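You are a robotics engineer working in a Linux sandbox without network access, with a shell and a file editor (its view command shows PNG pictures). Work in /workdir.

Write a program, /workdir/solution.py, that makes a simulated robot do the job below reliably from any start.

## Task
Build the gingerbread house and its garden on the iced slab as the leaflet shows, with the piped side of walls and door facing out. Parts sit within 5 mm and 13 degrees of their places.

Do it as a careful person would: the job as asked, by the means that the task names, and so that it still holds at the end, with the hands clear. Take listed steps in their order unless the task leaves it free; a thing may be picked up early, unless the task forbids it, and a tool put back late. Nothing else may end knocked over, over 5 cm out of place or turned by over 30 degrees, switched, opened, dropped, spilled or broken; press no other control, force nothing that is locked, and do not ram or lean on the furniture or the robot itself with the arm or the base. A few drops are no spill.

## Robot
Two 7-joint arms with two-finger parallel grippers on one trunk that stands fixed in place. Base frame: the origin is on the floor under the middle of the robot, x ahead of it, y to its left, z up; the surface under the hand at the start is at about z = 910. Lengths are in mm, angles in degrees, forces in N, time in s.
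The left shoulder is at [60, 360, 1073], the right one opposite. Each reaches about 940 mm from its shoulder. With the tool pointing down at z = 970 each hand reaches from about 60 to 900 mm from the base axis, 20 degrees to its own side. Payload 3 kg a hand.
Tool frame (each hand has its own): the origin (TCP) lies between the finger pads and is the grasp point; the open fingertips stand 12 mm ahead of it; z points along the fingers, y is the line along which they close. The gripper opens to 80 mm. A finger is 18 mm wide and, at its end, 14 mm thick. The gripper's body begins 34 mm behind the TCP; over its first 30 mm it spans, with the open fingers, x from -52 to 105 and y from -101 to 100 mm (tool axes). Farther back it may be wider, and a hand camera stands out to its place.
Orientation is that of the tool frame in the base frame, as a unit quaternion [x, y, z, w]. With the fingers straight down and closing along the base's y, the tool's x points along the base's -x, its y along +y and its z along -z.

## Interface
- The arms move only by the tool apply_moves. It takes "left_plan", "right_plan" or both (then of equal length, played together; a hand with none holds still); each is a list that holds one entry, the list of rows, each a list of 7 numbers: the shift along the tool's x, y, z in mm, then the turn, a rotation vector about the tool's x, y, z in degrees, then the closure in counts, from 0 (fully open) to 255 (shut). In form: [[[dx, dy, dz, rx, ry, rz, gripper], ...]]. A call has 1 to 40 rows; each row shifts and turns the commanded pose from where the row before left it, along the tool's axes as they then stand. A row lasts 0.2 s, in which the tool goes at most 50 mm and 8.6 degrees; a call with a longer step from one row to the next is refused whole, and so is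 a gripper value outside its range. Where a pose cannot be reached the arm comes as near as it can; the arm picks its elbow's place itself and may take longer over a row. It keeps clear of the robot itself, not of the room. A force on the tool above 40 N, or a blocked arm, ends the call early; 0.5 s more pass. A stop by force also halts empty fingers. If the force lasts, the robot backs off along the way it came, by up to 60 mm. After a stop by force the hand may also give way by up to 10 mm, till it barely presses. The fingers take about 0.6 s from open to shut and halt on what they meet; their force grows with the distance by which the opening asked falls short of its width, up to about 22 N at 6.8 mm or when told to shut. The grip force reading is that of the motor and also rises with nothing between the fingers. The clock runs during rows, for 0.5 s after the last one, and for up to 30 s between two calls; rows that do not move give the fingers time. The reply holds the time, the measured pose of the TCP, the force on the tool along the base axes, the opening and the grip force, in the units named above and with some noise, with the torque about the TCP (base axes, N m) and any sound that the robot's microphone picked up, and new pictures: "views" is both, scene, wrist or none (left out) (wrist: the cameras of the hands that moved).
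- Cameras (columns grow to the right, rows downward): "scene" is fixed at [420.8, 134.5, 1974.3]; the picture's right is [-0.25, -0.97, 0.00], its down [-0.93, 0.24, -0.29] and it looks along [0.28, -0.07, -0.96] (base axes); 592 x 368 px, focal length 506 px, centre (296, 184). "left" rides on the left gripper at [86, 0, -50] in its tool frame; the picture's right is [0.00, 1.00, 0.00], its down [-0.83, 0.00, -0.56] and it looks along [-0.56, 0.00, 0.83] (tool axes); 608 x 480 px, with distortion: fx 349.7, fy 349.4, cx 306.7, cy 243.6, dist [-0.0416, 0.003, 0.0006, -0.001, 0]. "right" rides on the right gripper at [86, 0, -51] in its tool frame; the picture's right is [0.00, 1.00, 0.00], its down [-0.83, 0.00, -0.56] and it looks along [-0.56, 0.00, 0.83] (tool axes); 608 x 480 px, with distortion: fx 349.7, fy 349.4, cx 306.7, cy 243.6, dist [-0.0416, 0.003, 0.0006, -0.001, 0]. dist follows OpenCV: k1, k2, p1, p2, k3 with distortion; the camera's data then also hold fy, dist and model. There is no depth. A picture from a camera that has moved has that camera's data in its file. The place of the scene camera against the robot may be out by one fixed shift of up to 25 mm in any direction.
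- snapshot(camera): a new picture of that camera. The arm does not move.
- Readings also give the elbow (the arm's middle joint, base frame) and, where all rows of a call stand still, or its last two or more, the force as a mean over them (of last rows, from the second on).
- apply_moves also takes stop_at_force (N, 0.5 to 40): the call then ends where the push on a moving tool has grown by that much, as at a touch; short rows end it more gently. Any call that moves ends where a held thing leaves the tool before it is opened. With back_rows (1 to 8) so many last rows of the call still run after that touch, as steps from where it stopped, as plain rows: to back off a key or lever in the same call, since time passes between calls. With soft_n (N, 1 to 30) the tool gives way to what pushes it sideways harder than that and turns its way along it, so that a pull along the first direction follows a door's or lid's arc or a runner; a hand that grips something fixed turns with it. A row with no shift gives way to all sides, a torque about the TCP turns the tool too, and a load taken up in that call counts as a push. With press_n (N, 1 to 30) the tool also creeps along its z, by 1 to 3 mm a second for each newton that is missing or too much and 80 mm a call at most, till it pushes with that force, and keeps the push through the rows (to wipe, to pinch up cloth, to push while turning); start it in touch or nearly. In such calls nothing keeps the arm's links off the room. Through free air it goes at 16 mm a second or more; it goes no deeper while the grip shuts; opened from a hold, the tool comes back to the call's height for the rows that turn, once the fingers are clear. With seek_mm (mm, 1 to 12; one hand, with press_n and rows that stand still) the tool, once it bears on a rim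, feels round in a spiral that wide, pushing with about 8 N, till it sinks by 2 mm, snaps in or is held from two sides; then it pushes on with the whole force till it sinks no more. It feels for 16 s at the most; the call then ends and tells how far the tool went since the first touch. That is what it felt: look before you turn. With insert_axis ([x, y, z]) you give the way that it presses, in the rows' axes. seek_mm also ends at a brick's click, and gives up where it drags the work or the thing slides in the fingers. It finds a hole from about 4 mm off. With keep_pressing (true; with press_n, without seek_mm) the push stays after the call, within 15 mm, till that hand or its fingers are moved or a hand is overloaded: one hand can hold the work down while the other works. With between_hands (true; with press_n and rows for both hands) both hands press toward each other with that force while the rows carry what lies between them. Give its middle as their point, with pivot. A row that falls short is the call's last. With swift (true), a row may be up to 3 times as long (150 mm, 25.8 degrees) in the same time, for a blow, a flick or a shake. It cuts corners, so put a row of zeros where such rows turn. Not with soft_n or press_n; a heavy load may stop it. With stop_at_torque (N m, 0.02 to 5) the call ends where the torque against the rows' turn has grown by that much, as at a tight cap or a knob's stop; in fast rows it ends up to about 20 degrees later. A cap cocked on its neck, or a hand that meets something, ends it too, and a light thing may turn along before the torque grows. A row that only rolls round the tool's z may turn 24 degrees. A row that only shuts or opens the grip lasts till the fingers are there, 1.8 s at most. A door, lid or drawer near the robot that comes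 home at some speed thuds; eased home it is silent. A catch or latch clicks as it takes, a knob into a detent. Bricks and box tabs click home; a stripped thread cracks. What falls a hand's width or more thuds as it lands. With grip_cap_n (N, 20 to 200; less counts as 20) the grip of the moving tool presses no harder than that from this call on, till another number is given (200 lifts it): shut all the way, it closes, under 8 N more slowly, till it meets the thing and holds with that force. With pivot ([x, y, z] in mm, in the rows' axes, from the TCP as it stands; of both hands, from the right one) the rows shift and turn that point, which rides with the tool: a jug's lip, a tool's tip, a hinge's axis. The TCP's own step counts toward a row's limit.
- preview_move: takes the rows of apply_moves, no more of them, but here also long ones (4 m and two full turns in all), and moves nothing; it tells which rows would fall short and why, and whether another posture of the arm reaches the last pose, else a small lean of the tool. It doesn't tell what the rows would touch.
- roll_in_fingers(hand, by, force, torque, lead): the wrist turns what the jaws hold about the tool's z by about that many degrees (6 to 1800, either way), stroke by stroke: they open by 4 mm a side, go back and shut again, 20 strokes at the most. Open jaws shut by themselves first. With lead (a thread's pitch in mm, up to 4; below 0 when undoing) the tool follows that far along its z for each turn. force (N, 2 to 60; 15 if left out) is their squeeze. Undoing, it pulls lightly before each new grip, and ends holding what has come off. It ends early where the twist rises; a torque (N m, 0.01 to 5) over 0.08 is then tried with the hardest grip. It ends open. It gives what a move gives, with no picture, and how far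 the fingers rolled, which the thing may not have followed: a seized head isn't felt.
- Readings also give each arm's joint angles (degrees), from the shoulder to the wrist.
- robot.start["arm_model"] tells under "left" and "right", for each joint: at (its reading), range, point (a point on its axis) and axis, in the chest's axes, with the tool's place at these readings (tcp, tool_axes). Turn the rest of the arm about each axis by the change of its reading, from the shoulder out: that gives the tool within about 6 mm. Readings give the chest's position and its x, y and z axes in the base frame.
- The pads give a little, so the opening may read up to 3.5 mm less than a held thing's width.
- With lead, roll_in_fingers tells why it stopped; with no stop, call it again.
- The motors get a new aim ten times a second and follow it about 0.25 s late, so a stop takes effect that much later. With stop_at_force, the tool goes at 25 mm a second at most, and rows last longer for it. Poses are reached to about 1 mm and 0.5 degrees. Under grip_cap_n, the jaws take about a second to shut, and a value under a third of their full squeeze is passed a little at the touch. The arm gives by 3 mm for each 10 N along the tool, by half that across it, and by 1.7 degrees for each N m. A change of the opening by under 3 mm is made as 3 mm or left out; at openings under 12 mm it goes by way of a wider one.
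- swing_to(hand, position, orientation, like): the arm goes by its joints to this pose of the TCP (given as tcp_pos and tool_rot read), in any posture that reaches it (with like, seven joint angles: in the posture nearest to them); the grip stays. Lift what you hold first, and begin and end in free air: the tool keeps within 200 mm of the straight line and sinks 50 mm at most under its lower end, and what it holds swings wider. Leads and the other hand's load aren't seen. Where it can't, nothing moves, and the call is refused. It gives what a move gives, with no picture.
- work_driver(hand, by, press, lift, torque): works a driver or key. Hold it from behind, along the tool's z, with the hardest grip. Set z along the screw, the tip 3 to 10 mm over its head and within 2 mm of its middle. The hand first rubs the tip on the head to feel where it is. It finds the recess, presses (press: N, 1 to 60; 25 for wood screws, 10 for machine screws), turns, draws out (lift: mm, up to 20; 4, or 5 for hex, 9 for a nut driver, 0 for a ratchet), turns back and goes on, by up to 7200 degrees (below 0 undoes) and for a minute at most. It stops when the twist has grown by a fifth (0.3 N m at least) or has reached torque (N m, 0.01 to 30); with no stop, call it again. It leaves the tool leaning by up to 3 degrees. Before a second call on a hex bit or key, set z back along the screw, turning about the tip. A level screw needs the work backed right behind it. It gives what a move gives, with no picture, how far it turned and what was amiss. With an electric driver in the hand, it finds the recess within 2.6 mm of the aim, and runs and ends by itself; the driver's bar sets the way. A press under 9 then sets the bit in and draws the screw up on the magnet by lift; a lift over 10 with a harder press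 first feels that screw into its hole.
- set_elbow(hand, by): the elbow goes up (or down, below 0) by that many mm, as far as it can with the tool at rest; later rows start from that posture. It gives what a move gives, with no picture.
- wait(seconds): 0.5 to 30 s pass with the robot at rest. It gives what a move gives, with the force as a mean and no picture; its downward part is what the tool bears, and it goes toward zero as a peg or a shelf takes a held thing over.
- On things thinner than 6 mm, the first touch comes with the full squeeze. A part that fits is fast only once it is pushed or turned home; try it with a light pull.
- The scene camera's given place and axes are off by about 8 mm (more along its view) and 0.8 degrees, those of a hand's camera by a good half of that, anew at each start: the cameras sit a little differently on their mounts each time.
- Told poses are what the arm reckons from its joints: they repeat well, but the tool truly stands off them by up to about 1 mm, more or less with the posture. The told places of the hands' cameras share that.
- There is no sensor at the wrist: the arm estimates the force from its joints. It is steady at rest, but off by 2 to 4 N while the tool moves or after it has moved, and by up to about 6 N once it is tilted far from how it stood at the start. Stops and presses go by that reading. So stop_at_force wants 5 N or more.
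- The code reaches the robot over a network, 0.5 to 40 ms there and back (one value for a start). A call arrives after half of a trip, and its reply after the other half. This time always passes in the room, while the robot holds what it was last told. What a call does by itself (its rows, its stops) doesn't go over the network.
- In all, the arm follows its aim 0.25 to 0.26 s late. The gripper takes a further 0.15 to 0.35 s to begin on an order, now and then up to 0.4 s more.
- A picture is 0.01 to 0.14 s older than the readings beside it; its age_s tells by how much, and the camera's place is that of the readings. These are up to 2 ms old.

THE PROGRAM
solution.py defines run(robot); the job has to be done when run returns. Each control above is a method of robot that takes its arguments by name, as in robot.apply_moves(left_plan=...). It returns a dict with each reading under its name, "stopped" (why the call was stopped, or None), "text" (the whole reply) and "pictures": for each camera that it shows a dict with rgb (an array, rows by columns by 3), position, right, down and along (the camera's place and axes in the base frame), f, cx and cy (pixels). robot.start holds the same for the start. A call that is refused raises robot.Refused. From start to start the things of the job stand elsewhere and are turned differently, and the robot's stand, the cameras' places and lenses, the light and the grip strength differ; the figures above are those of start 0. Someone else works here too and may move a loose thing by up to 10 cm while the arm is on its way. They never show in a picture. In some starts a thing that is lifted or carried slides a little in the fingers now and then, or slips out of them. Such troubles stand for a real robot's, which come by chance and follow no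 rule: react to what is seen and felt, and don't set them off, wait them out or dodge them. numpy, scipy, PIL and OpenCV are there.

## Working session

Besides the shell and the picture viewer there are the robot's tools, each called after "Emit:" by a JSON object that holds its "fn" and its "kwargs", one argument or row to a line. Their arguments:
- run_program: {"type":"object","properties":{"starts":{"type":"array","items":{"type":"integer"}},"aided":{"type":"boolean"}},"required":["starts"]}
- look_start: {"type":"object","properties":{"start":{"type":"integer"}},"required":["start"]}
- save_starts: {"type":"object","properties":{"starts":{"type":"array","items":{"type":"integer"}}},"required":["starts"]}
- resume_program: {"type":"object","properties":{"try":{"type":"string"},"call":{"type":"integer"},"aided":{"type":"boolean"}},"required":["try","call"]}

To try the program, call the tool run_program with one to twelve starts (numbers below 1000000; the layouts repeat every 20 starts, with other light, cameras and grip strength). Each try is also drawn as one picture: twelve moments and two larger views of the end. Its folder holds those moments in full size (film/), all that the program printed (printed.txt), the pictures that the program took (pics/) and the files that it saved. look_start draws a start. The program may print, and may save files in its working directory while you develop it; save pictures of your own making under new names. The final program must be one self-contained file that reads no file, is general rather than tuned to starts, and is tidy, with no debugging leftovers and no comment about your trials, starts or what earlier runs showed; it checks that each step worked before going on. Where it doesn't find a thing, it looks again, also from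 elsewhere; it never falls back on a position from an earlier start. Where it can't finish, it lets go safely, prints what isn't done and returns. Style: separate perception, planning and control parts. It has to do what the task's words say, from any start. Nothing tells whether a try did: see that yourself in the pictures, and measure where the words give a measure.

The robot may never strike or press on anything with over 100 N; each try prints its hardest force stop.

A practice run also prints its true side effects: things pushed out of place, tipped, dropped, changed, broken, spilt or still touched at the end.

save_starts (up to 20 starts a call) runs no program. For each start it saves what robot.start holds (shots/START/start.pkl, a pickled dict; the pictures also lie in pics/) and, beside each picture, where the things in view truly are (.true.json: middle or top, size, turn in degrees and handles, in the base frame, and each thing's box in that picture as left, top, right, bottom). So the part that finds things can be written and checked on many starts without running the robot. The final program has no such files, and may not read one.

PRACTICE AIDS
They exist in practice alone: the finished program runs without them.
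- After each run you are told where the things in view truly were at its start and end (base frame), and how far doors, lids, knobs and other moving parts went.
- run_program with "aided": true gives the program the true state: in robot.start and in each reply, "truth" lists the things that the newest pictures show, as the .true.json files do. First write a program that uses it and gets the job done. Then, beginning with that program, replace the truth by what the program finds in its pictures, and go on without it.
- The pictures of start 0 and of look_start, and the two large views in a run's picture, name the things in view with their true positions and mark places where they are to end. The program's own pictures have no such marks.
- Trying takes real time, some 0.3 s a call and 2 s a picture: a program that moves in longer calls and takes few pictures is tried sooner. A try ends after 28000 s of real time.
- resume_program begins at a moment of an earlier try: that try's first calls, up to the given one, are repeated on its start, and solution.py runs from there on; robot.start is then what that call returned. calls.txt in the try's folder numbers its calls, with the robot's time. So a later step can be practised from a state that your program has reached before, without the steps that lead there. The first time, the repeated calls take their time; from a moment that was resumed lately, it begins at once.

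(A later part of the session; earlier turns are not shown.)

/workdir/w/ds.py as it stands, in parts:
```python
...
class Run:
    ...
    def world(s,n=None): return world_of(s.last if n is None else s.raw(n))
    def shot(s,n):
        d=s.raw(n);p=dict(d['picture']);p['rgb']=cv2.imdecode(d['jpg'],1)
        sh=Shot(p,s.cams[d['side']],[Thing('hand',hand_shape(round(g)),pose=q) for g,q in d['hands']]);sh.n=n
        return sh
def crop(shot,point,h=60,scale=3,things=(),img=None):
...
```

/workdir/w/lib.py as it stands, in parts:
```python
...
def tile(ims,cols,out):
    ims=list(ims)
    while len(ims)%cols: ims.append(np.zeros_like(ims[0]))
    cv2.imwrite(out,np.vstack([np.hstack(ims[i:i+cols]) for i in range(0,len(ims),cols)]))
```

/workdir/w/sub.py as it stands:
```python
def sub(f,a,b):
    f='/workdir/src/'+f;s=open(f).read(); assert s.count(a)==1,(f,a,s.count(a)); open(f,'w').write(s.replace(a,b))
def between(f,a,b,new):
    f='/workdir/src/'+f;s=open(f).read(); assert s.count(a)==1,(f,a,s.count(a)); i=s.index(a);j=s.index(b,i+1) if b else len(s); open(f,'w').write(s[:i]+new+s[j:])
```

```bash
cd /workdir
cut -c1-210 runs/009_start0/log.txt | head -120
```

```text
[0 0s] ===== looking round
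[0 3s]   fit [1, 2] slab 672/692+434/440 d[ 2.59 -0.75 -0.    0.   -0.   -0.02]
[8 4s]   fit [1, 3, 4, 5, 6] slab 682/684+724/724+676/685+723/723+721/721 d[-0.92  2.34  0.    0.    0.    0.06]
[17 5s]   fit [2, 7, 8, 9, 10] slab 437/439+686/686+664/685+723/723+723/724 d[ 1.86  0.23  0.   -0.   -0.    0.02]
[17 6s]   fit [3, 4, 5, 6, 7, 8, 9, 10] slab 724/724+676/685+723/723+721/721+686/686+665/685+723/723+723/724 d[-0.94 -0.15  0.   -0.   -0.   -0.1 ]
[21 7s]   fit [11, 12] rack 672/948+505/838 d[ 4.8  -0.69  0.   -0.    0.    0.85]
[25 8s]   fit [13, 14] board 560/814+522/753 d[-1.16 -1.84 -0.   -0.   -0.    0.88]
[25 47s] ===== readying the wafer roll
[31 49s]   recognise [15, 16, 17] wafer roll True 262/338 261/338 243/344 233/338 [ 591.81 -270.93  929.04] z [ 0.05  1.   -0.  ] belief-truth [-0.19  0.07  1.04] size [13.0, 112.0, 13.0]
[31 49s] ===== readying the red gumdrop
[37 50s]   recognise [18, 19, 20] red gumdrop False 0/47 0/61 0/41 0/44 0/45 0/43 0/54 0/30 0/75 0/75 0/45 0/45 [636.  -72.  926.5] z [0.5  0.87 0.  ] 
[49 52s]   recognise [24, 25, 26] red gumdrop False 0/107 0/110 0/51 0/26 0/49 0/33 0/52 0/38 0/58 0/58 0/54 0/54 [581.5 -62.  932.5] z [-0. -1.  0.] 
[55 53s]   recognise [27, 28, 29] red gumdrop False 1/47 2/55 4/65 2/65 4/72 4/72 4/67 1/38 2/33 2/61 1/39 3/47 [ 640.  -222.5  932.5] z [-0.5   0.87  0.  ] 
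[67 55s]   recognise [33, 34, 35] red gumdrop True 78/132 61/128 126/140 123/137 119/143 116/140 71/139 66/129 72/129 80/145 75/129 72/133 [ 515.74 -328.81  935.  ] z [ 0.06 -0.    1.  ] 
[67 55s] ===== readying the green gumdrop
[73 57s]   recognise [36, 37, 38] green gumdrop True 134/137 123/126 122/126 122/126 99/119 99/119 61/118 73/125 74/125 58/118 65/123 65/122 [ 667.8  -136.34  935.48] z [ 0.02 -0.02  1.  ] 
[73 57s]   plan green gumdrop right [ 1.4   0.   10.66] 39 39 [ 0.  0. 16.] [ 0.  0. -1.]
[75 57s]   fit [36, 37, 38, 39] green gumdrop 46/46+34/36+46/47+48/48 d[-0.05 -0.37  0.1  -0.34 -0.03  0.12]
[76 57s]   opening right 39 38.7
[78 57s]   feel right short 1.7 [ 0.1  0.9 -0.3]
[79 57s]   opening right 0 18.5
[82 58s]   feel right short 2.5 [-0.3  0.   4.1]
[83 58s]   opening right 39 38.5
[91 59s]   recognise [40, 41, 42] green gumdrop True 143/144 145/146 145/146 146/147 106/123 107/123 70/142 58/127 64/134 59/123 61/129 73/154 [ 553.75 -184.23  934.47] z [0.04 0.   1.  ] 
[91 59s] ===== readying the yellow gumdrop
[97 60s]   recognise [43, 44, 45] yellow gumdrop True 109/132 61/137 106/132 55/129 105/128 63/130 56/128 104/129 54/143 61/149 63/140 63/135 [ 595.09 -413.16  922.15] z [-0.2  -0.98  0.08] 
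[97 60s]   plan yellow gumdrop right [ 3.11  0.   12.57] 39 39 [ 5.79  0.   15.89] [ 0.45  0.45 -0.77]
[99 61s]   fit [43, 44, 45, 46] yellow gumdrop 34/48+41/42+35/42+38/42 d[ 0.5  -0.08 -0.18 -0.34  0.52  0.49]
[100 61s]   opening right 39 38.9
[102 61s]   feel right short 2.7 [0.7 0.9 0.4]
[103 61s]   opening right 0 18.9
[107 61s]   feel right short 1.5 [0.1 0.2 0.7]
[108 61s]   opening right 39 38.7
[116 62s]   recognise [47, 48, 49] yellow gumdrop True 133/140 131/139 102/126 108/133 132/141 137/146 64/129 57/130 63/127 63/128 61/122 64/125 [ 541.52 -272.99  935.4 ] z [0.03 0.02 1.  ] 
[116 62s] ===== drawing the slab near
[119 63s]    TEXT ["stopped in row 9 (left hand): the force on the tool changed by as much as was asked; the commanded pose now lies on the row's line, as far along as th"]
[119 63s]   feel left short 4.4 [3.7 1.4 0. ]
[124 63s]   press left [-1.9  2.1 19.8] [601.2  34.5 940.4]
[128 63s]   fit [51] slab 155/723 d[ 1.32 -0.1  -0.    0.   -0.    0.08]
[128 64s]   fit [51] slab 723/723 d[-0.86  0.44 -0.   -0.    0.    0.07]
[131 66s]    TEXT ["stopped in row 9 (left hand): the force on the tool changed by as much as was asked; the commanded pose now lies on the row's line, as far along as th"]
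[131 66s]   feel left short 4.2 [1.4 0.4 2.2]
[135 66s]   press left [-4.8  4.2 17.8] [597.2  36.1 940.1]
[139 66s]   fit [53] slab 723/723 d[ 6.98 -8.09 -0.   -0.   -0.   -0.04]
[142 67s]    TEXT ["stopped in row 9 (left hand): the force on the tool changed by as much as was asked; the commanded pose now lies on the row's line, as far along as th"]
[142 67s]   feel left short 4.2 [ 2.4 -0.6  1.1]
[146 67s]   press left [-3.   2.8 17.9] [595.7  36.9 940.2]
[150 67s]   fit [55] slab 44/723 d[-4.04 -0.08  0.    0.   -0.    0.51]
[150 68s]   fit [55] slab 723/723 d[-0.71  0.49  0.   -0.    0.    0.01]
[150 68s]   drawn slab [-4.03  0.8   0.  ]
[150 68s] ===== drawing the rack near
[150 69s]   drawn rack [0. 0. 0.]
[150 69s] ===== setting in the plain gable
[154 69s]   recognise [56, 57] plain gable True 252/309 231/245 [778.19 453.57 968.16] z [-0.  0.  1.] belief-truth [ 0.19 -0.43  0.16] size [126.0, 7.0, 93.0]
[154 69s]   plan plain gable left [0.18 0.5  0.  ] 19 25 [ 0.  0. 72.] [ 0.01 -0.26 -0.97]
[156 70s]   fit [56, 57, 58] plain gable 110/113+121/130+61/80 d[ 0.17  0.04  0.44  0.03 -0.2  -0.01]
[157 70s]   opening left 19 18.7
[159 70s]   feel left short 0.5 [3.1 0.3 0.1]
[160 70s]   opening left 0 6.6
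[163 70s]   fit [59] slab 680/695 d[ 1.5   0.51  0.    0.    0.   -0.  ]
[166 71s]   fit [60, 61] plain gable 136/149+53/77 d[-0.86  0.72  0.05 -0.04  0.19  0.33] slab 683/695+426/427 d[-0.7  -0.66  0.   -0.    0.   -0.02]
[166 71s]   measured [-2.07  0.39 30.88 -0.23  0.48  0.04] in hand [-0.86  0.72  0.05 -0.04  0.19  0.33] belief-truth [ 0.26 -0.59  0.08] size [126.0, 7.0, 93.0]
[173 71s]   fit [62, 63] plain gable 97/104+57/74 d[-0.06  0.03  0.49  0.06  0.01  0.08] slab 640/652+394/395 d[-0.04 -0.13  0.   -0.    0.    0.01]
[173 71s]   measured [-0.21  0.4  10.03  0.01  0.21 -0.17] in hand [-0.92  0.74  0.54  0.01  0.19  0.4 ] belief-truth [ 0.58 -0.59 -0.77] size [126.0, 7.0, 93.0]
[179 71s]   feel left short 0.7 [ 3.2 -0.9  0.6]
[181 71s]   fit [64, 65] plain gable 90/96+46/58 d[ 0.08 -0.1  -0.2  -0.27  0.17 -0.04] slab 602/614+364/364 d[-0.01  0.12  0.   -0.    0.   -0.  ]
[181 71s]   measured [-0.37 -0.63 -0.2  -0.16  0.46 -0.06] in hand [-0.83  0.65  0.33 -0.26  0.37  0.36] belief-truth [ 0.48 -0.58  0.  ] size [126.0, 7.0, 93.0]
[182 71s]   opening left 25 25.5
[186 72s]   fit [66, 67] plain gable 100/114+58/64 d[ 0.16  0.57 -0.31  0.01 -0.1   0.22] slab 603/614+476/481 d[-0.03 -0.02  0.   -0.    0.   -0.  ]
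[186 72s]   IN PLACE plain gable True [0.69 0.24] [ 0.21  0.58 -0.31] belief-truth [ 0.67 -0.52  0.19] size [126.0, 7.0, 93.0]
[186 72s] ===== setting in the star gable
[190 72s]   recognise [68, 69] star gable True 270/295 207/231 [734.66 441.04 968.12] z [0. 0. 1.] belief-truth [-0.34 -0.96  0.12] size [126.0, 7.0, 93.0]
[190 72s]   plan star gable left [0. 0. 0.] 25 25 [ 0.  0. 72.] [-0. -0. -1.]
[192 73s]   fit [68, 69, 70] star gable 134/146+137/149+126/143 d[ 0.11 -0.19  0.12  0.04  0.08  0.06]
[193 73s]   opening left 25 25.5
[195 73s]   feel left short 0.5 [ 1.6 -0.6  0.4]
[196 73s]   opening left 0 6.6
[199 73s]   fit [71] slab 585/601 d[ 0.67  0.56 -0.   -0.    0.    0.01]
[202 74s]   fit [72, 73] star gable 117/140+53/63 d[-0.28  0.81 -0.96  0.02  0.04 -0.03] slab 539/553+532/534 d[-0.88 -0.55 -0.   -0.    0.    0.  ]
[202 74s]   measured [ 1.69  0.49 31.36  0.28 -0.23  0.13] in hand [-0.28  0.81 -0.96  0.02  0.04 -0.03] belief-truth [-0.79 -0.74  0.56] size [126.0, 7.0, 93.0]
[209 74s]   fit [74, 75] star gable 85/111+52/64 d[ 0.62 -0.04  0.61 -0.59  0.17  0.34] slab 492/503+494/507 d[ 0.22 -0.05 -0.   -0.    0.    0.  ]
[209 74s]   measured [ 0.04  1.35  9.16  0.37 -0.73 -0.05] in hand [ 0.33  0.75 -0.35 -0.57  0.21  0.31] belief-truth [ 0.36 -0.07 -0.65] size [126.0, 7.0, 93.0]
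[213 75s]   fit [76, 77] star gable 86/107+55/67 d[-0.22  0.18  0.22  0.04 -0.02 -0.16] slab 492/504+498/509 d[ 0.01 -0.13  0.   -0.    0.   -0.02]
[213 75s]   measured [ 0.12 -0.2   9.82  0.11 -0.12 -0.03] in hand [ 0.12  0.93 -0.13 -0.53  0.19  0.15] belief-truth [-0.02 -0.51  0.02] size [126.0, 7.0, 93.0]
[215 75s]   feel left short 0.6 [ 3.4 -0.6 -0.5]
[217 75s]   fit [78, 79] star gable 85/110+42/52 d[-0.56 -0.12 -0.02  0.22 -0.13  0.35] slab 466/477+469/487 d[-0.09 -0.09 -0.   -0.    0.    0.  ]
[217 75s]   measured [-0.48 -0.71 -0.36 -0.01  0.1  -0.22] in hand [-0.45  0.81 -0.14 -0.31  0.06  0.5 ] belief-truth [-0.51 -1.03 -0.16] size [126.0, 7.0, 93.0]
[218 75s]   opening left 25 25.5
[222 75s]   fit [80, 81] star gable 94/131+102/107 d[-0.54 -0.38 -0.47  0.   -0.04  0.11] slab 467/478+569/575 d[ 0.    0.06 -0.   -0.    0.   -0.  ]
[222 75s]   IN PLACE star gable True [0.84 0.11] [-0.55 -0.43 -0.47] belief-truth [ 0.33 -0.7   0.03] size [126.0, 7.0, 93.0]
[222 75s] ===== setting in the left side wall
[226 76s]   recognise [82, 83] left side wall True 207/210 140/143 [691.54 428.7  949.34] z [ 0.01 -0.    1.  ] belief-truth [-0.46 -0.3  -0.66] size [75.0, 7.0, 56.0]
[226 76s]   plan left side wall left [0. 0. 0.] 25 25 [ 0.  0. 43.] [-0. -0. -1.]
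[228 76s]   fit [82, 83, 84] left side wall 103/105+103/105+76/101 d[ 0.05 -0.09  0.55 -0.19 -0.44 -0.24]
[229 76s]   opening left 25 25.3
[231 76s]   feel left short 1.5 [3.6 0.5 0.3]
[232 76s]   opening left 0 6.6
[235 77s]   fit [85] slab 450/453 d[ 0.56  0.63 -0.   -0.    0.    0.02]
[238 77s]   fit [86, 87] left side wall 84/88+64/74 d[ 0.42  0.08 -1.02  0.03  0.18  0.17] slab 438/454+216/222 d[-1.07 -0.42 -0.   -0.    0.   -0.02]
[238 77s]   measured [-0.89  1.93 90.72  0.41  0.26  0.  ] in hand [ 0.42  0.08 -1.02  0.03  0.18  0.17] belief-truth [-0.29 -0.5   0.42] size [75.0, 7.0, 56.0]
[242 77s]   fit [88, 89] left side wall 74/79+69/82 d[-0.22  0.16  0.06  0.12 -0.23  0.08] slab 438/453+179/185 d[ 0.01 -0.05 -0.   -0.    0.    0.01]
[242 77s]   measured [-0.14 -0.38 69.46  0.18  0.38  0.03] in hand [ 0.2   0.25 -0.96  0.15 -0.05  0.26] belief-truth [-0.46 -0.44  0.16] size [75.0, 7.0, 56.0]
[248 77s]   feel left short 1.2 [ 2.1 -2.2  1. ]
[255 78s]   fit [90, 91] left side wall 17/19+28/31 d[-0.23 -0.19  1.21 -0.69 -2.13 -0.2 ] slab 443/453+48/51 d[-0.05  0.   -0.   -0.    0.    0.01]
[255 78s]   measured [ 0.71 -1.32  9.47 -1.94 -0.32  0.21] in hand [ 0.01  0.04  0.26 -0.54 -2.18  0.07] belief-truth [-0.41 -0.94 -0.85] size [75.0, 7.0, 56.0]
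[262 78s]   fit [92, 93] left side wall 18/18+19/22 d[ 1.03  0.15 -1.37 -0.4   2.56  0.14] slab 447/453+25/51 d[ 0.31 -0.05  0.    0.    0.    0.01]
[262 78s]   measured [ 0.87  2.56 11.29  2.56 -0.51 -0.44] in hand [ 1.05  0.19 -1.11 -0.93  0.38  0.23] belief-truth [ 0.58 -0.98 -0.04] size [75.0, 7.0, 56.0]
[269 79s]   fit [94, 95] left side wall 17/19+29/30 d[-1.26  0.19  0.9  -0.63 -2.25 -0.17] slab 446/453+31/50 d[-0.32  0.09 -0.   -0.    0.   -0.  ]
[269 79s]   measured [ 0.55 -1.93  8.9  -2.19 -0.42  0.14] in hand [-0.16  0.37 -0.17 -1.57 -1.87  0.04] belief-truth [-0.93 -0.71 -1.43] size [75.0, 7.0, 56.0]
[276 79s]   fit [96, 97] left side wall 14/18+27/34 d[ 0.17  0.25  0.36 -0.32  0.29 -0.01] slab 448/453+41/50 d[ 0.05 -0.05 -0.   -0.    0.   -0.01]
[276 79s]   measured [ 0.98  0.53  9.9   0.28 -0.32  0.12] in hand [ 0.01  0.62  0.19 -1.89 -1.58  0.03] belief-truth [-0.6  -1.2  -1.41] size [75.0, 7.0, 56.0]
[279 79s]   feel left short 0.9 [ 2.5 -3.7  0.8]
[281 80s]   fit [98, 99] left side wall 6/9+16/16 d[ 0.11  0.19 -1.54  0.21  0.42  0.04] slab 449/453+15/43 d[ 0.45 -0.1   0.    0.    0.    0.01]
[281 80s]   measured [ 0.46 -0.27  1.13  0.37  0.13 -0.04] in hand [ 0.12  0.81 -1.35 -1.67 -1.15  0.08] belief-truth [-0.   -1.01  0.83] size [75.0, 7.0, 56.0]
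[282 80s]   opening left 25 24.6
[286 80s]   fit [100, 101] left side wall 18/18+25/25 d[-0.01  0.39 -0.21 -0.82 -0.24 -0.04] slab 442/454+228/235 d[-0.39 -0.    0.   -0.    0.   -0.03]
[286 80s]   IN PLACE left side wall True [0.58 0.85] [ 0.37  0.4  -0.21] belief-truth [-0.58 -1.08 -0.21] size [75.0, 7.0, 56.0]
[286 80s] ===== setting in the right side wall
[290 80s]   recognise [102, 103] right side wall True 202/211 139/143 [649.68 416.56 949.33] z [0. 0. 1.] belief-truth [-0.32 -0.44 -0.67] size [75.0, 7.0, 56.0]
[290 80s]   plan right side wall left [0. 0. 0.] 25 25 [ 0.  0. 43.] [-0. -0. -1.]
```

View /workdir/runs/009_start0/film.png

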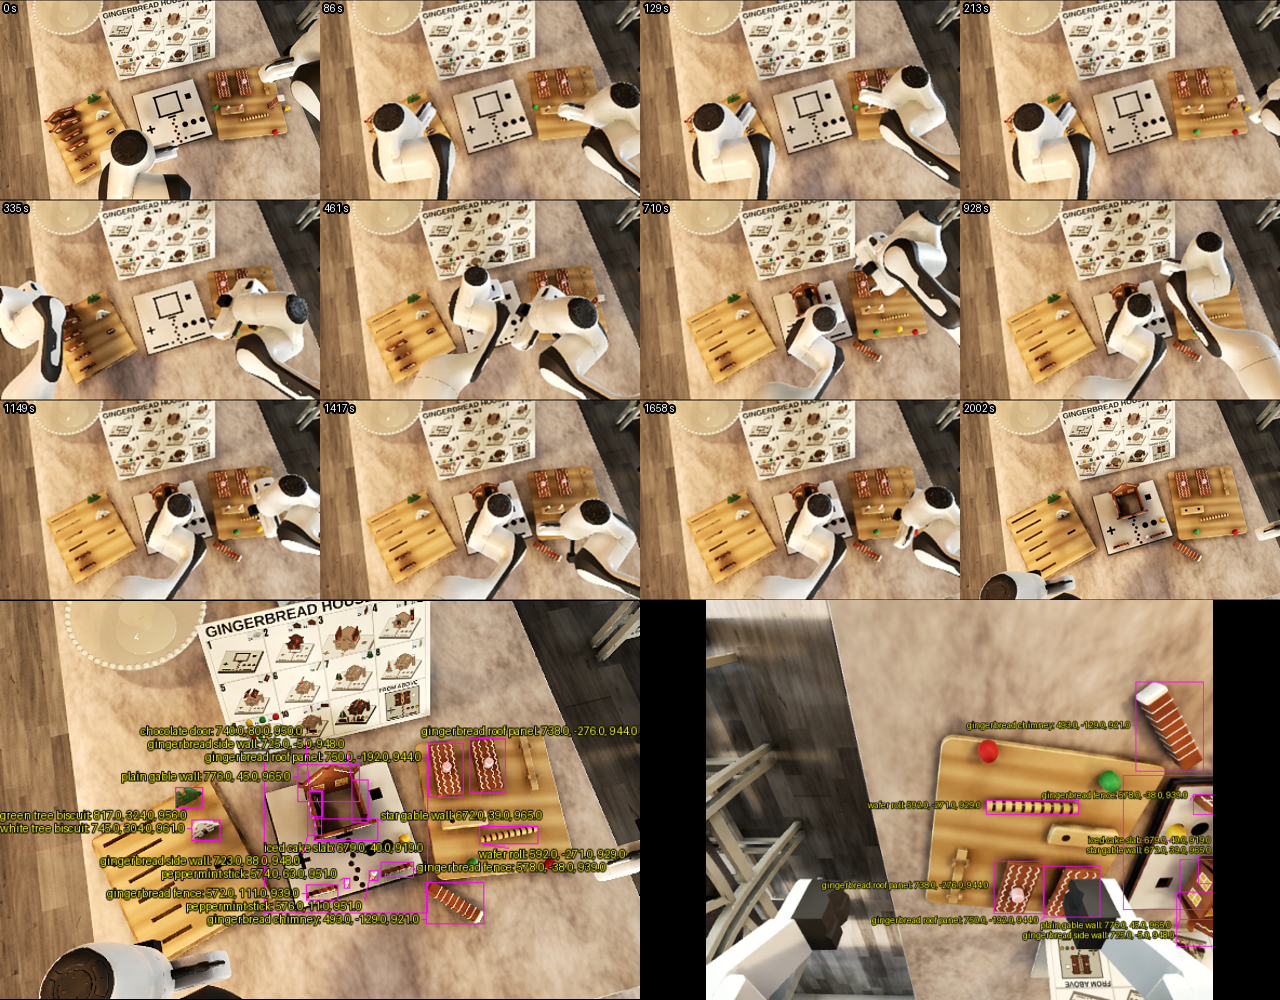

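```bash
cd /workdir && sed -n '/right side wall$/,$p' runs/009_start0/log.txt | sed -n '/chimney$/,/right roof panel$/p' | sed 's/ size .*//; s/  */ /g' | cut -c1-190 | head -75; ls -la --time-style=full-iso runs/009_start0/s001.pkl runs/009_start0/log.txt; ls runs/009_start0/s*.pkl | wc -l; du -sh runs/009_start0; df -h . | tail -1
```

```text
[341 84s] ===== setting in the chimney
[345 84s] recognise [118, 119] chimney True 144/236 144/236 [ 620.06 -350.61 976.74] z [ 0. -0. 1.] belief-truth [ 1.06 -0.61 -0.26]
[345 84s] plan chimney right [0. 0. 0.] 40 40 [ 0. 0. 92.] [-0. -0. -1.]
[347 84s] fit [118, 119, 120] chimney 64/100+50/100+69/91 d[ 0.74 -0.01 -0.73 -0.01 -0.26 1.13]
[348 84s] opening right 40 40.0
[350 84s] feel right short 3.2 [ 1.1 2.7 -0.9]
[351 84s] PRINT Setback while setting in the chimney: the fingers met something on their way to it.
[356 85s] recognise [121, 122] chimney True 144/234 145/234 [ 620.17 -350.52 976.83] z [ 0. -0. 1.] belief-truth [ 1.17 -0.52 -0.17]
[356 85s] plan chimney right [0. 0. 0.] 40 40 [ 0. 0. 92.] [-0. -0. -1.]
[358 85s] fit [121, 122, 123] chimney 81/118+68/117+50/100 d[-0.58 0.14 0.48 -0.19 0.02 2.59]
[359 85s] opening right 40 40.0
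[361 85s] feel right short 2.9 [ 0.1 0.5 -0.8]
[362 85s] opening right 0 21.1
[365 85s] fit [124] slab 129/141 d[-0.81 -1.66 0. -0. 0. -0.05]
[368 86s] fit [125, 126] chimney 14/52+63/86 d[-1.63 -0.31 1.48 0.19 2.58 0.62] slab 37/43+16/16 d[0.5 0.82 0. 0. 0. 0.09]
[368 86s] fit [125] chimney 33/59 d[ 3.65 -0.09 -3.05 0.33 0.3 -1.22]
[368 86s] fit [125, 126] chimney 13/51+64/88 d[-4.86 -0.09 4.35 -0.11 2.16 1.2 ] slab 14/15+3/3 d[0.09 0.07 0. 0. 0. 0.01]
[368 86s] fit [125] chimney 34/59 d[ 3.69 -0.09 -3.02 0.4 15.31 -1.3 ]
[368 86s] fit [125, 126] chimney 14/51+61/88 d[-4.78 -0.03 4.23 0.02 2.21 1.14] slab 6/6+2/2 d[-0.01 -0.08 0. 0. 0. 0.05]
[368 86s] fit [125] chimney 35/59 d[ 3.67 -0.09 -3.06 0.31 -14.68 -1.35]
[368 86s] fit [125, 126] chimney 28/56+57/91 d[-3.49 0.42 3.34 -0.15 1.47 -0.59] slab 0/0+0/0 d[0. 0. 0. 0. 0. 0.]
[368 86s] PRINT Setback while setting in the chimney: the slab is no longer where it was.
[371 87s] fit [127] slab 0/1 d[0. 0. 0. 0. 0. 0.]
[371 88s] fit [127] slab 340/340 d[ 0.17 -0.98 -0. 0. 0. -0.03]
[374 89s] fit [128, 129] chimney 65/84+62/85 d[-0.42 -0.72 -0.31 0.26 1.04 4.27] slab 340/340+84/92 d[0.31 0.74 0. 0. 0. 0.03]
[374 89s] measured [-3.1 2.57 32.32 -0.04 0.7 -3.3 ] in hand [-0.42 -0.72 -0.31 0.26 1.04 4.27] belief-truth [ 3. -1.23 0.01]
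[381 89s] fit [130, 131] chimney 56/71+51/86 d[ 0.52 -0.48 -0.74 0.04 -0.82 4.51] slab 336/337+83/85 d[ 0.06 -0.17 0. 0. 0. -0.01]
[381 89s] measured [ 1.34 -0.65 11.75 0.28 -0.78 -3.67] in hand [ 0.17 -1.23 -1.06 0.23 0.23 8.78] belief-truth [ 3.17 -1.77 0.45]
[388 89s] fit [132, 133] chimney 55/71+48/78 d[-0.05 -0.46 0.25 -0.05 -0.01 3.13] slab 335/337+89/95 d[-0.04 -0.11 0. 0. 0. -0.01]
[388 89s] measured [ 0.37 -0.19 11.59 0.56 -0.41 -2.53] in hand [ 0.19 -1.68 -0.81 0.17 0.23 11.91] belief-truth [ 3.49 -1.73 0.29]
[395 90s] fit [134, 135] chimney 54/76+45/75 d[ 0.29 0.09 -0.24 -0.2 0.07 -2.04] slab 335/337+96/103 d[-0.02 0.1 -0. 0. 0. -0. ]
[395 90s] measured [-0.13 -0.06 11.84 0.36 -0.11 2.74] in hand [ 0.42 -1.6 -1.05 -0.02 0.32 9.87] belief-truth [ 3.25 -1.33 0.53]
[400 90s] fit [136, 137] chimney 54/71+31/68 d[ 0.4 -0.02 -0.36 0.41 -0.41 0.46] slab 335/337+90/98 d[-0.12 -0.09 0. 0. 0. 0.02]
[400 90s] measured [ 0.48 -0.39 11.71 0.04 -0.59 0.52] in hand [ 0.84 -1.6 -1.42 0.35 -0.13 10.34] belief-truth [ 2.31 -1.42 0.4 ]
[400 90s] PRINT Setback while setting in the chimney: it does not hold still in the fingers.
[403 90s] fit [138] slab 314/315 d[-0.42 -0.5 -0. 0. 0. -0.02]
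[406 91s] fit [139, 140] chimney 53/82+24/68 d[ 0.18 0.2 1.01 -0.34 1.62 -2.58] slab 317/317+110/115 d[ 0.39 0.43 -0. 0. 0. 0. ]
[406 91s] fit [139] chimney 54/83 d[ 0.62 -0.2 1.28 0.46 0.94 -0.37]
[406 91s] fit [139, 140] chimney 43/82+43/79 d[-1.43 -0.14 0.57 -0.66 0.99 1.98] slab 317/317+110/115 d[ 0.01 0.09 -0. 0. 0. 0. ]
[406 91s] fit [139] chimney 31/92 d[ 1.27 0. -0.38 -0.67 12.92 -0.19]
[406 91s] fit [139, 140] chimney 54/82+24/68 d[-1. 0.29 1.38 0.37 3.62 -2.73] slab 317/317+110/115 d[ 0.01 -0.06 -0. 0. 0. -0. ]
[406 91s] fit [139] chimney 52/83 d[ 0.56 -0.21 1.28 0.43 -14.01 -0.37]
[406 91s] fit [139, 140] chimney 43/82+40/79 d[-1.18 -0.05 0.41 -0.72 0.87 1.03] slab 317/317+110/115 d[-0.01 0.05 -0. 0. 0. 0. ]
[406 91s] fit [139] chimney 53/83 d[ 0.29 -0.22 -6.45 0.53 0.97 -0.37]
[406 92s] fit [139, 140] chimney 42/82+42/79 d[-1.22 -0.03 0.3 -0.76 0.97 1.75] slab 317/317+110/115 d[-0. 0. -0. 0. 0. 0.]
[406 92s] fit [139] chimney 28/79 d[-0.59 -0.1 3.53 1.05 12.11 -0.16]
[406 92s] fit [139, 140] chimney 37/79+43/76 d[-2.25 -0.18 1.85 -1.26 3.86 1.44] slab 314/314+109/113 d[-0.01 0.01 -0. 0. 0. 0. ]
[406 92s] fit [139] chimney 51/83 d[ 2.32 -0.22 -6.18 0.51 -14. -0.34]
[406 92s] fit [139, 140] chimney 44/82+39/79 d[-1.05 -0.01 0.05 -0.78 0.88 1.2 ] slab 317/317+110/115 d[ 0.01 -0.02 -0. 0. 0. -0. ]
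[406 92s] fit [139] chimney 55/83 d[ 8.47 -0.22 1.31 0.52 0.98 -0.23]
[406 92s] fit [139, 140] chimney 44/82+41/79 d[-1.18 -0.1 0.22 -0.74 0.92 1.35] slab 317/317+110/115 d[-0. 0.01 -0. 0. 0. 0. ]
[406 92s] fit [139] chimney 25/83 d[ 9.38 -0.06 -3.27 0.48 9.24 -0.11]
[406 93s] fit [139, 140] chimney 48/83+47/80 d[-1.88 -0.31 3.54 -0.85 6.84 2.12] slab 317/317+110/115 d[-0. 0.02 -0. 0. 0. 0. ]
[406 93s] fit [139] chimney 53/83 d[ 8.33 -0.22 3.2 0.45 -14.02 -0.23]
[406 93s] fit [139, 140] chimney 43/82+40/79 d[-1.2 -0.09 0.45 -0.73 0.89 1.04] slab 317/317+110/115 d[ 0. -0.02 -0. 0. 0. -0. ]
[406 93s] fit [139] chimney 54/83 d[ 8.14 -0.24 -6.32 0.58 0.97 -0.22]
[406 93s] fit [139, 140] chimney 43/82+40/79 d[-0.93 0.01 -0.1 -0.83 0.91 1.11] slab 317/317+110/115 d[ 0. -0.01 -0. 0. 0. -0. ]
[406 93s] fit [139] chimney 24/83 d[ 7.41 -0.06 -10.15 0.06 12.06 -0.04]
[406 93s] fit [139, 140] chimney 57/82+23/68 d[-0.92 0.35 1.58 -0.37 4.37 -2.79] slab 317/317+110/115 d[ 0.01 -0.06 -0. 0. 0. -0. ]
[406 93s] fit [139] chimney 56/83 d[ 10.18 -0.23 -4.33 0.5 -14.06 -0.18]
[406 94s] fit [139, 140] chimney 44/82+39/79 d[-1.11 -0.04 0.2 -0.76 0.9 1.13] slab 317/317+110/115 d[-0.01 0.06 -0. 0. 0. 0. ]
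[406 94s] fit [139] chimney 52/82 d[-7.29 -0.18 1.3 0.44 0.94 -0.48]
[406 94s] fit [139, 140] chimney 52/82+26/68 d[-0.61 0.37 -0.11 -0.78 0.7 -1.61] slab 317/317+110/115 d[ 0.01 -0.06 -0. 0. 0. -0. ]
[406 94s] fit [139] chimney 53/83 d[-7.08 -0.13 3.55 -0.05 15.76 -0.51]
[406 94s] fit [139, 140] chimney 52/82+24/68 d[-0.5 0.37 -0.33 -0.22 0.88 -1.86] slab 317/317+110/115 d[ 0. -0. -0. 0. 0. -0.]
[406 94s] fit [139] chimney 12/82 d[-4.9 0.01 4.03 0.02 -0.54 0.01]
[406 94s] fit [139, 140] chimney 18/80+26/83 d[-3.32 0.38 -1.46 -0.09 -8.35 -2.08] slab 313/313+98/102 d[-0. 0.01 -0. 0. 0. 0.02]
[406 94s] fit [139] chimney 48/79 d[-7.4 -0.26 5.06 1.31 0.08 -0.51]
[406 95s] fit [139, 140] chimney 41/78+39/76 d[-1.63 -0.14 0.63 -1.51 1.76 2.29] slab 314/314+108/112 d[-0. 0.07 -0. 0. 0. -0.01]
[406 95s] fit [139] chimney 49/80 d[-9.09 -0.24 7.21 1.36 14.77 -0.58]
[406 95s] fit [139, 140] chimney 43/79+39/76 d[-1.66 -0.11 0.65 -1.48 1.88 2.25] slab 314/314+108/112 d[ 0. -0. -0. 0. 0. 0.]
[406 95s] fit [139] chimney 14/77 d[-10.67 0.08 2.17 -0.34 2.34 0.12]
[406 95s] fit [139, 140] chimney 40/82+38/79 d[ 3.72 -0.22 -6.72 0.1 -14.83 0.35] slab 316/316+110/114 d[ 0.01 0.02 -0. 0. 0. -0. ]
[406 95s] PRINT Setback while setting in the chimney: it is not seen in the fingers.
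[408 95s] fit [141] slab 317/318 d[-0.48 -0.55 -0. 0. 0. -0.01]
-rw-r--r-- 1 agent agent  82087 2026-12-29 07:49:40.151144027 +0000 runs/009_start0/log.txt
-rw-r--r-- 1 agent agent 154238 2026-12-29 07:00:42.479330394 +0000 runs/009_start0/s001.pkl
370
222M	runs/009_start0
/dev/vda        252G  2.2G   80G   3% /
```

```bash
cd /workdir && cat > w/lg.sh <<'EOF'
#!/bin/bash
# lg.sh run from to [grep -v pattern]
sed -n "/=====.*$2/,/=====.*$3/p" /workdir/runs/$1/log.txt | sed 's/ size .*//; s/  */ /g; s/-0\. /0 /g; s/ 0\. / 0 /g' | grep -Ev "${4:-XXXX}" | cut -c1-${W:-180}
EOF
chmod +x w/lg.sh; w/lg.sh 009_start0 chimney "green tree" " fit |opening" | tail -n +20 | head -70; w/lg.sh 009_start0 "in the yellow gumdrop" XX " fit |opening" | tail -62 | grep -v "measured"
```

```text
[415 103s] ===== setting in the door
[420 104s] recognise [147, 148] door True 119/136 66/81 [672.56 282.79 946.78] z [0 0 1.] belief-truth [-0.44 -0.21 -0.22]
[420 105s] plan door left [2.98 0.25 1.36] 50 50 [-7.5 0 27. ] [ 0.26 0.01 -0.97]
[425 105s] feel left short 0.8 [3.3 1.7 0.8]
[429 106s] TEXT ['heard: thud']
[433 110s] PRINT Setback while setting in the door: the slab is no longer where it was.
[439 118s] PRINT Setback while setting in the door: it is not seen in the fingers.
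[444 122s] PRINT Setback while setting in the door: the slab is no longer where it was.
[448 129s] PRINT Setback while setting in the door: it is not seen in the fingers.
[452 131s] measured [-1.54 1.01 33.44 0.42 -8.97 1.45] in hand [ 3.01 0.35 0.97 0.7 9.02 -1.34] belief-truth [ 2.28 -0.99 -0.21]
[459 135s] PRINT Setback while setting in the door: the slab is no longer where it was.
[465 144s] PRINT Setback while setting in the door: it is not seen in the fingers.
[465 144s] PRINT Not done: setting in the door.
[465 144s] ===== setting in the right roof panel
[470 145s] recognise [170, 171] right roof panel True 246/312 [ 739.14 -276.13 943.6 ] z [0. 0.01 1. ] belief-truth [ 1.14 -0.13 -0.4 ]
[470 145s] plan right roof panel right [1.4 0 0. ] 36 36 [ 0 0. 24.] [-0.02 0.61 -0.79]
[475 146s] feel right short 5.2 [ 0.3 1.2 -0.7]
[476 146s] PRINT Setback while setting in the right roof panel: the fingers met something on their way to it.
[483 146s] recognise [173, 174] right roof panel True 254/318 [ 738.96 -276.24 943.52] z [0. 0.01 1. ] belief-truth [ 0.96 -0.24 -0.48]
[483 147s] plan right roof panel right [1.4 0 0. ] 36 36 [ 0 0. 24.] [-0.02 0.61 -0.79]
[488 147s] feel right short 5.4 [ 0.8 1.2 -0.7]
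[489 147s] PRINT Setback while setting in the right roof panel: the fingers met something on their way to it.
[495 147s] recognise [176, 177] right roof panel True 255/318 [ 739.2 -276.14 943.42] z [0. 0.01 1. ] belief-truth [ 1.2 -0.14 -0.58]
[495 148s] plan right roof panel right [1.4 0 0. ] 36 36 [ 0 0. 24.] [-0.02 0.61 -0.79]
[500 148s] feel right short 4.9 [ 0.9 1.2 -0.4]
[501 148s] PRINT Setback while setting in the right roof panel: the fingers met something on their way to it.
[507 149s] recognise [179, 180] right roof panel True 255/318 [ 739.05 -276.26 943.62] z [0. 0.01 1. ] belief-truth [ 1.05 -0.26 -0.38]
[507 150s] plan right roof panel right [1.4 0 0. ] 36 36 [ 0 0. 24.] [-0.02 0.61 -0.79]
[512 150s] feel right short 5.3 [ 0.2 1. -0.6]
[513 150s] PRINT Setback while setting in the right roof panel: the fingers met something on their way to it.
[519 150s] recognise [182, 183] right roof panel True 259/318 [ 739.16 -276.11 943.61] z [0. 0.01 1. ] belief-truth [ 1.16 -0.11 -0.39]
[519 151s] plan right roof panel right [1.4 0 0. ] 36 36 [ 0 0. 24.] [-0.02 0.61 -0.79]
[524 151s] feel right short 4.9 [ 0 0.8 -0.7]
[525 151s] PRINT Setback while setting in the right roof panel: the fingers met something on their way to it.
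[531 151s] recognise [185, 186] right roof panel True 253/318 [ 738.87 -276.17 943.51] z [0. 0.01 1. ] belief-truth [ 0.87 -0.17 -0.49]
[531 152s] plan right roof panel right [1.4 0 0. ] 36 36 [ 0 0. 24.] [-0.02 0.61 -0.79]
[536 152s] feel right short 4.7 [ 0.4 1.6 -0.8]
[537 152s] PRINT Setback while setting in the right roof panel: the fingers met something on their way to it.
[537 152s] PRINT Not done: setting in the right roof panel.
[537 152s] ===== setting in the left roof panel
[543 153s] recognise [188, 189] left roof panel True 256/312 [ 750.92 -192.18 943.17] z [0 0 1.] belief-truth [ 0.92 -0.18 -0.83]
[543 153s] plan left roof panel right [3.08 1.45 0.23] 36 36 [-5.85 0 24.49] [ 0.63 -0.46 -0.62]
[548 154s] feel right short 5.2 [0.9 1.4 0.6]
[549 154s] PRINT Setback while setting in the left roof panel: the fingers met something on their way to it.
[555 154s] recognise [191, 192] left roof panel True 254/312 [ 750.99 -192.08 943.06] z [0 -0.01 1. ] belief-truth [ 0.99 -0.08 -0.94]
[555 155s] plan left roof panel right [3.08 1.46 0.23] 36 36 [-5.85 0 24.49] [ 0.63 -0.46 -0.62]
[560 155s] feel right short 5.8 [1.6 2.8 1.2]
[561 155s] PRINT Setback while setting in the left roof panel: the fingers met something on their way to it.
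[567 155s] recognise [194, 195] left roof panel True 258/312 [ 750.89 -192.07 942.85] z [0 -0.01 1. ] belief-truth [ 0.89 -0.07 -1.15]
[567 156s] plan left roof panel right [3.08 1.47 0.23] 36 36 [-5.85 0 24.49] [ 0.63 -0.46 -0.62]
[572 156s] feel right short 5.9 [ 0.5 1.4 -0.6]
[573 156s] PRINT Setback while setting in the left roof panel: the fingers met something on their way to it.
[579 157s] recognise [197, 198] left roof panel True 255/312 [ 750.74 -191.96 943.11] z [0 -0.01 1. ] belief-truth [ 0.74 0.04 -0.89]
[579 157s] plan left roof panel right [3.08 1.46 0.23] 36 36 [-5.85 0 24.49] [ 0.63 -0.46 -0.62]
[584 158s] feel right short 6.6 [1.8 2.1 0 ]
[585 158s] PRINT Setback while setting in the left roof panel: the fingers met something on their way to it.
[591 158s] recognise [200, 201] left roof panel True 247/312 [ 750.8 -192.12 943.17] z [0 -0.01 1. ] belief-truth [ 0.8 -0.12 -0.83]
[591 159s] plan left roof panel right [3.08 1.45 0.23] 36 36 [-5.85 0 24.49] [ 0.63 -0.46 -0.62]
[598 159s] feel right short 7.1 [1.7 3.1 0.3]
[600 159s] PRINT Setback while setting in the left roof panel: the fingers met something on their way to it.
[606 159s] recognise [203, 204] left roof panel True 250/312 [ 751.13 -192.17 942.96] z [0 0 1.] belief-truth [ 1.13 -0.17 -1.04]
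[606 160s] plan left roof panel right [3.08 1.44 0.23] 36 36 [-5.85 0 24.49] [ 0.63 -0.46 -0.62]
[612 160s] feel right short 6.6 [1. 2.1 1. ]
[613 160s] PRINT Setback while setting in the left roof panel: the fingers met something on their way to it.
[613 160s] PRINT Not done: setting in the left roof panel.
[613 160s] ===== setting in the wafer roll
[621 162s] recognise [206, 207, 208] wafer roll True 267/334 266/333 267/334 240/330 [ 592.21 -270.72 928.88] z [0.05 1. 0 ] belief-truth [ 0.21 0.28 -0.12]
[621 163s] plan wafer roll right [1.5 0.27 0 ] 31 31 [-7.5 0 56. ] [-0.02 0.71 -0.71]
[626 164s] feel right short 5.9 [ 0.4 2.6 -0.2]
[627 164s] PRINT Setback while setting in the wafer roll: the fingers met something on their way to it.
[944 226s] feel right short 7.7 [ 1.3 2.5 -0.3]
[946 226s] PRINT Setback while setting in the yellow gumdrop: the fingers met something on their way to it.
[956 228s] recognise [286, 287, 288] yellow gumdrop True 132/135 136/141 109/131 108/132 139/142 139/142 67/129 53/127 69/129 62/135 61/140 57/125 [ 541.39 -272.94 935.27] z [0.04 
[956 229s] plan yellow gumdrop right [1.8 0 3.99] 39 39 [ 0 0. 18.] [0 0 -1.]
[963 229s] feel right short 7.9 [ 1.8 2.2 -0.2]
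[965 229s] PRINT Setback while setting in the yellow gumdrop: the fingers met something on their way to it.
[975 230s] PRINT Setback while setting in the yellow gumdrop: the right arm did not arrive: it fell short.
[982 232s] recognise [292, 293, 294] yellow gumdrop True 132/139 126/134 101/125 101/125 124/134 124/134 61/129 57/133 65/132 49/117 58/132 61/129 [ 541.5 -272.92 935.03] z [0.05 0
[982 233s] plan yellow gumdrop right [1.8 0 3.99] 39 39 [ 0 0. 18.] [0 0 -1.]
[987 233s] feel right short 0.4 [ 0.8 1.9 -0.7]
[1027 236s] feel right short 1.8 [ 1.3 1.4 -0.7]
[1029 238s] PRINT Setback while setting in the yellow gumdrop: the slab is no longer where it was.
[1054 242s] feel right short 1.4 [ 0.7 1.8 -0.2]
[1061 243s] IN PLACE yellow gumdrop True [2.26 1.9 ] [ 0.31 -0.55 2.17] 
[1061 243s] ===== setting in the right fence
[1065 244s] recognise [320, 321] right fence True 218/233 [563.23 392.05 941.55] z [ 0.01 0 1. ] belief-truth [-0.77 0.05 0.55]
[1065 244s] plan right fence left [0.18 0 0.05] 25 25 [ 0 0. 27.] [-0.01 0.26 -0.97]
[1070 244s] feel left short 0.9 [ 3.9 -0.7 0.4]
[1090 247s] feel left short 0.6 [ 1.6 -0.9 2.4]
[1097 248s] IN PLACE right fence True [0.68 0.21] [ 0.04 -0.53 0.43] belief-truth [-0.49 -0.68 0.43]
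[1097 248s] ===== setting in the left fence
[1102 248s] recognise [332, 333] left fence True 222/240 [606.48 404.56 941.59] z [ 0 0 1.] belief-truth [-0.52 -0.44 0.59]
[1102 249s] plan left fence left [0.18 0 0. ] 25 25 [ 0 0. 27.] [ 0.01 -0.26 -0.97]
[1107 249s] feel left short 0.7 [2.2 0.1 2.7]
[1123 252s] feel left short 0.6 [2.9 0.9 1.3]
[1130 253s] IN PLACE left fence True [0.51 0.13] [0.08 0.34 0.37] belief-truth [ 0.56 -0.86 0.37]
[1130 253s] ===== setting in the left stick
[1134 253s] recognise [344, 345] left stick True 50/65 [ 644.14 -172.17 952.82] z [0 0 1.] belief-truth [ 0.14 -0.17 -0.18]
[1134 253s] plan left stick right [0. 0 0.] 28 28 [ 0 0. 49.] [0 0 -1.]
[1139 254s] feel right short 0.8 [ 1.2 2.3 -0.7]
[1159 256s] feel right short 2.0 [1.6 1.3 2.4]
[1166 257s] IN PLACE left stick True [0.3 0.17] [ 0.22 0.19 -0.08] belief-truth [ 0.02 -1.42 -0.08]
[1166 257s] ===== setting in the right stick
[1170 257s] recognise [356, 357] right stick True 41/58 [ 637.38 -221.64 952.57] z [0. 0 1.] belief-truth [ 0.38 0.36 -0.43]
[1170 258s] plan right stick right [0. 0 0.] 28 28 [ 0 0. 49.] [ 0 0. -1.]
[1175 258s] feel right short 1.4 [1. 0.4 0.1]
[1197 260s] feel right short 1.5 [0.4 1. 3.2]
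[1204 261s] IN PLACE right stick True [0.19 0.07] [ 0.13 0.01 -0.14] belief-truth [ 0.1 -1.32 -0.14]
[1204 261s] ===== pushing the slab back
[1208 262s] END 2001.9
```

```bash
cd /workdir/w && cat > t17.py <<'EOF'
from ds import *
r=Run('009_start0');ims=[]
for n in (118,119,120,128,129,130):
    w=r.world(n+1);p=w.parts[4];s=r.shot(n);ims.append(crop(s,p.middle,110,2,[p] if n<121 else []))
tile(ims,3,'/workdir/pics/a.png')
EOF
python t17.py
```

```text
(no output)
```

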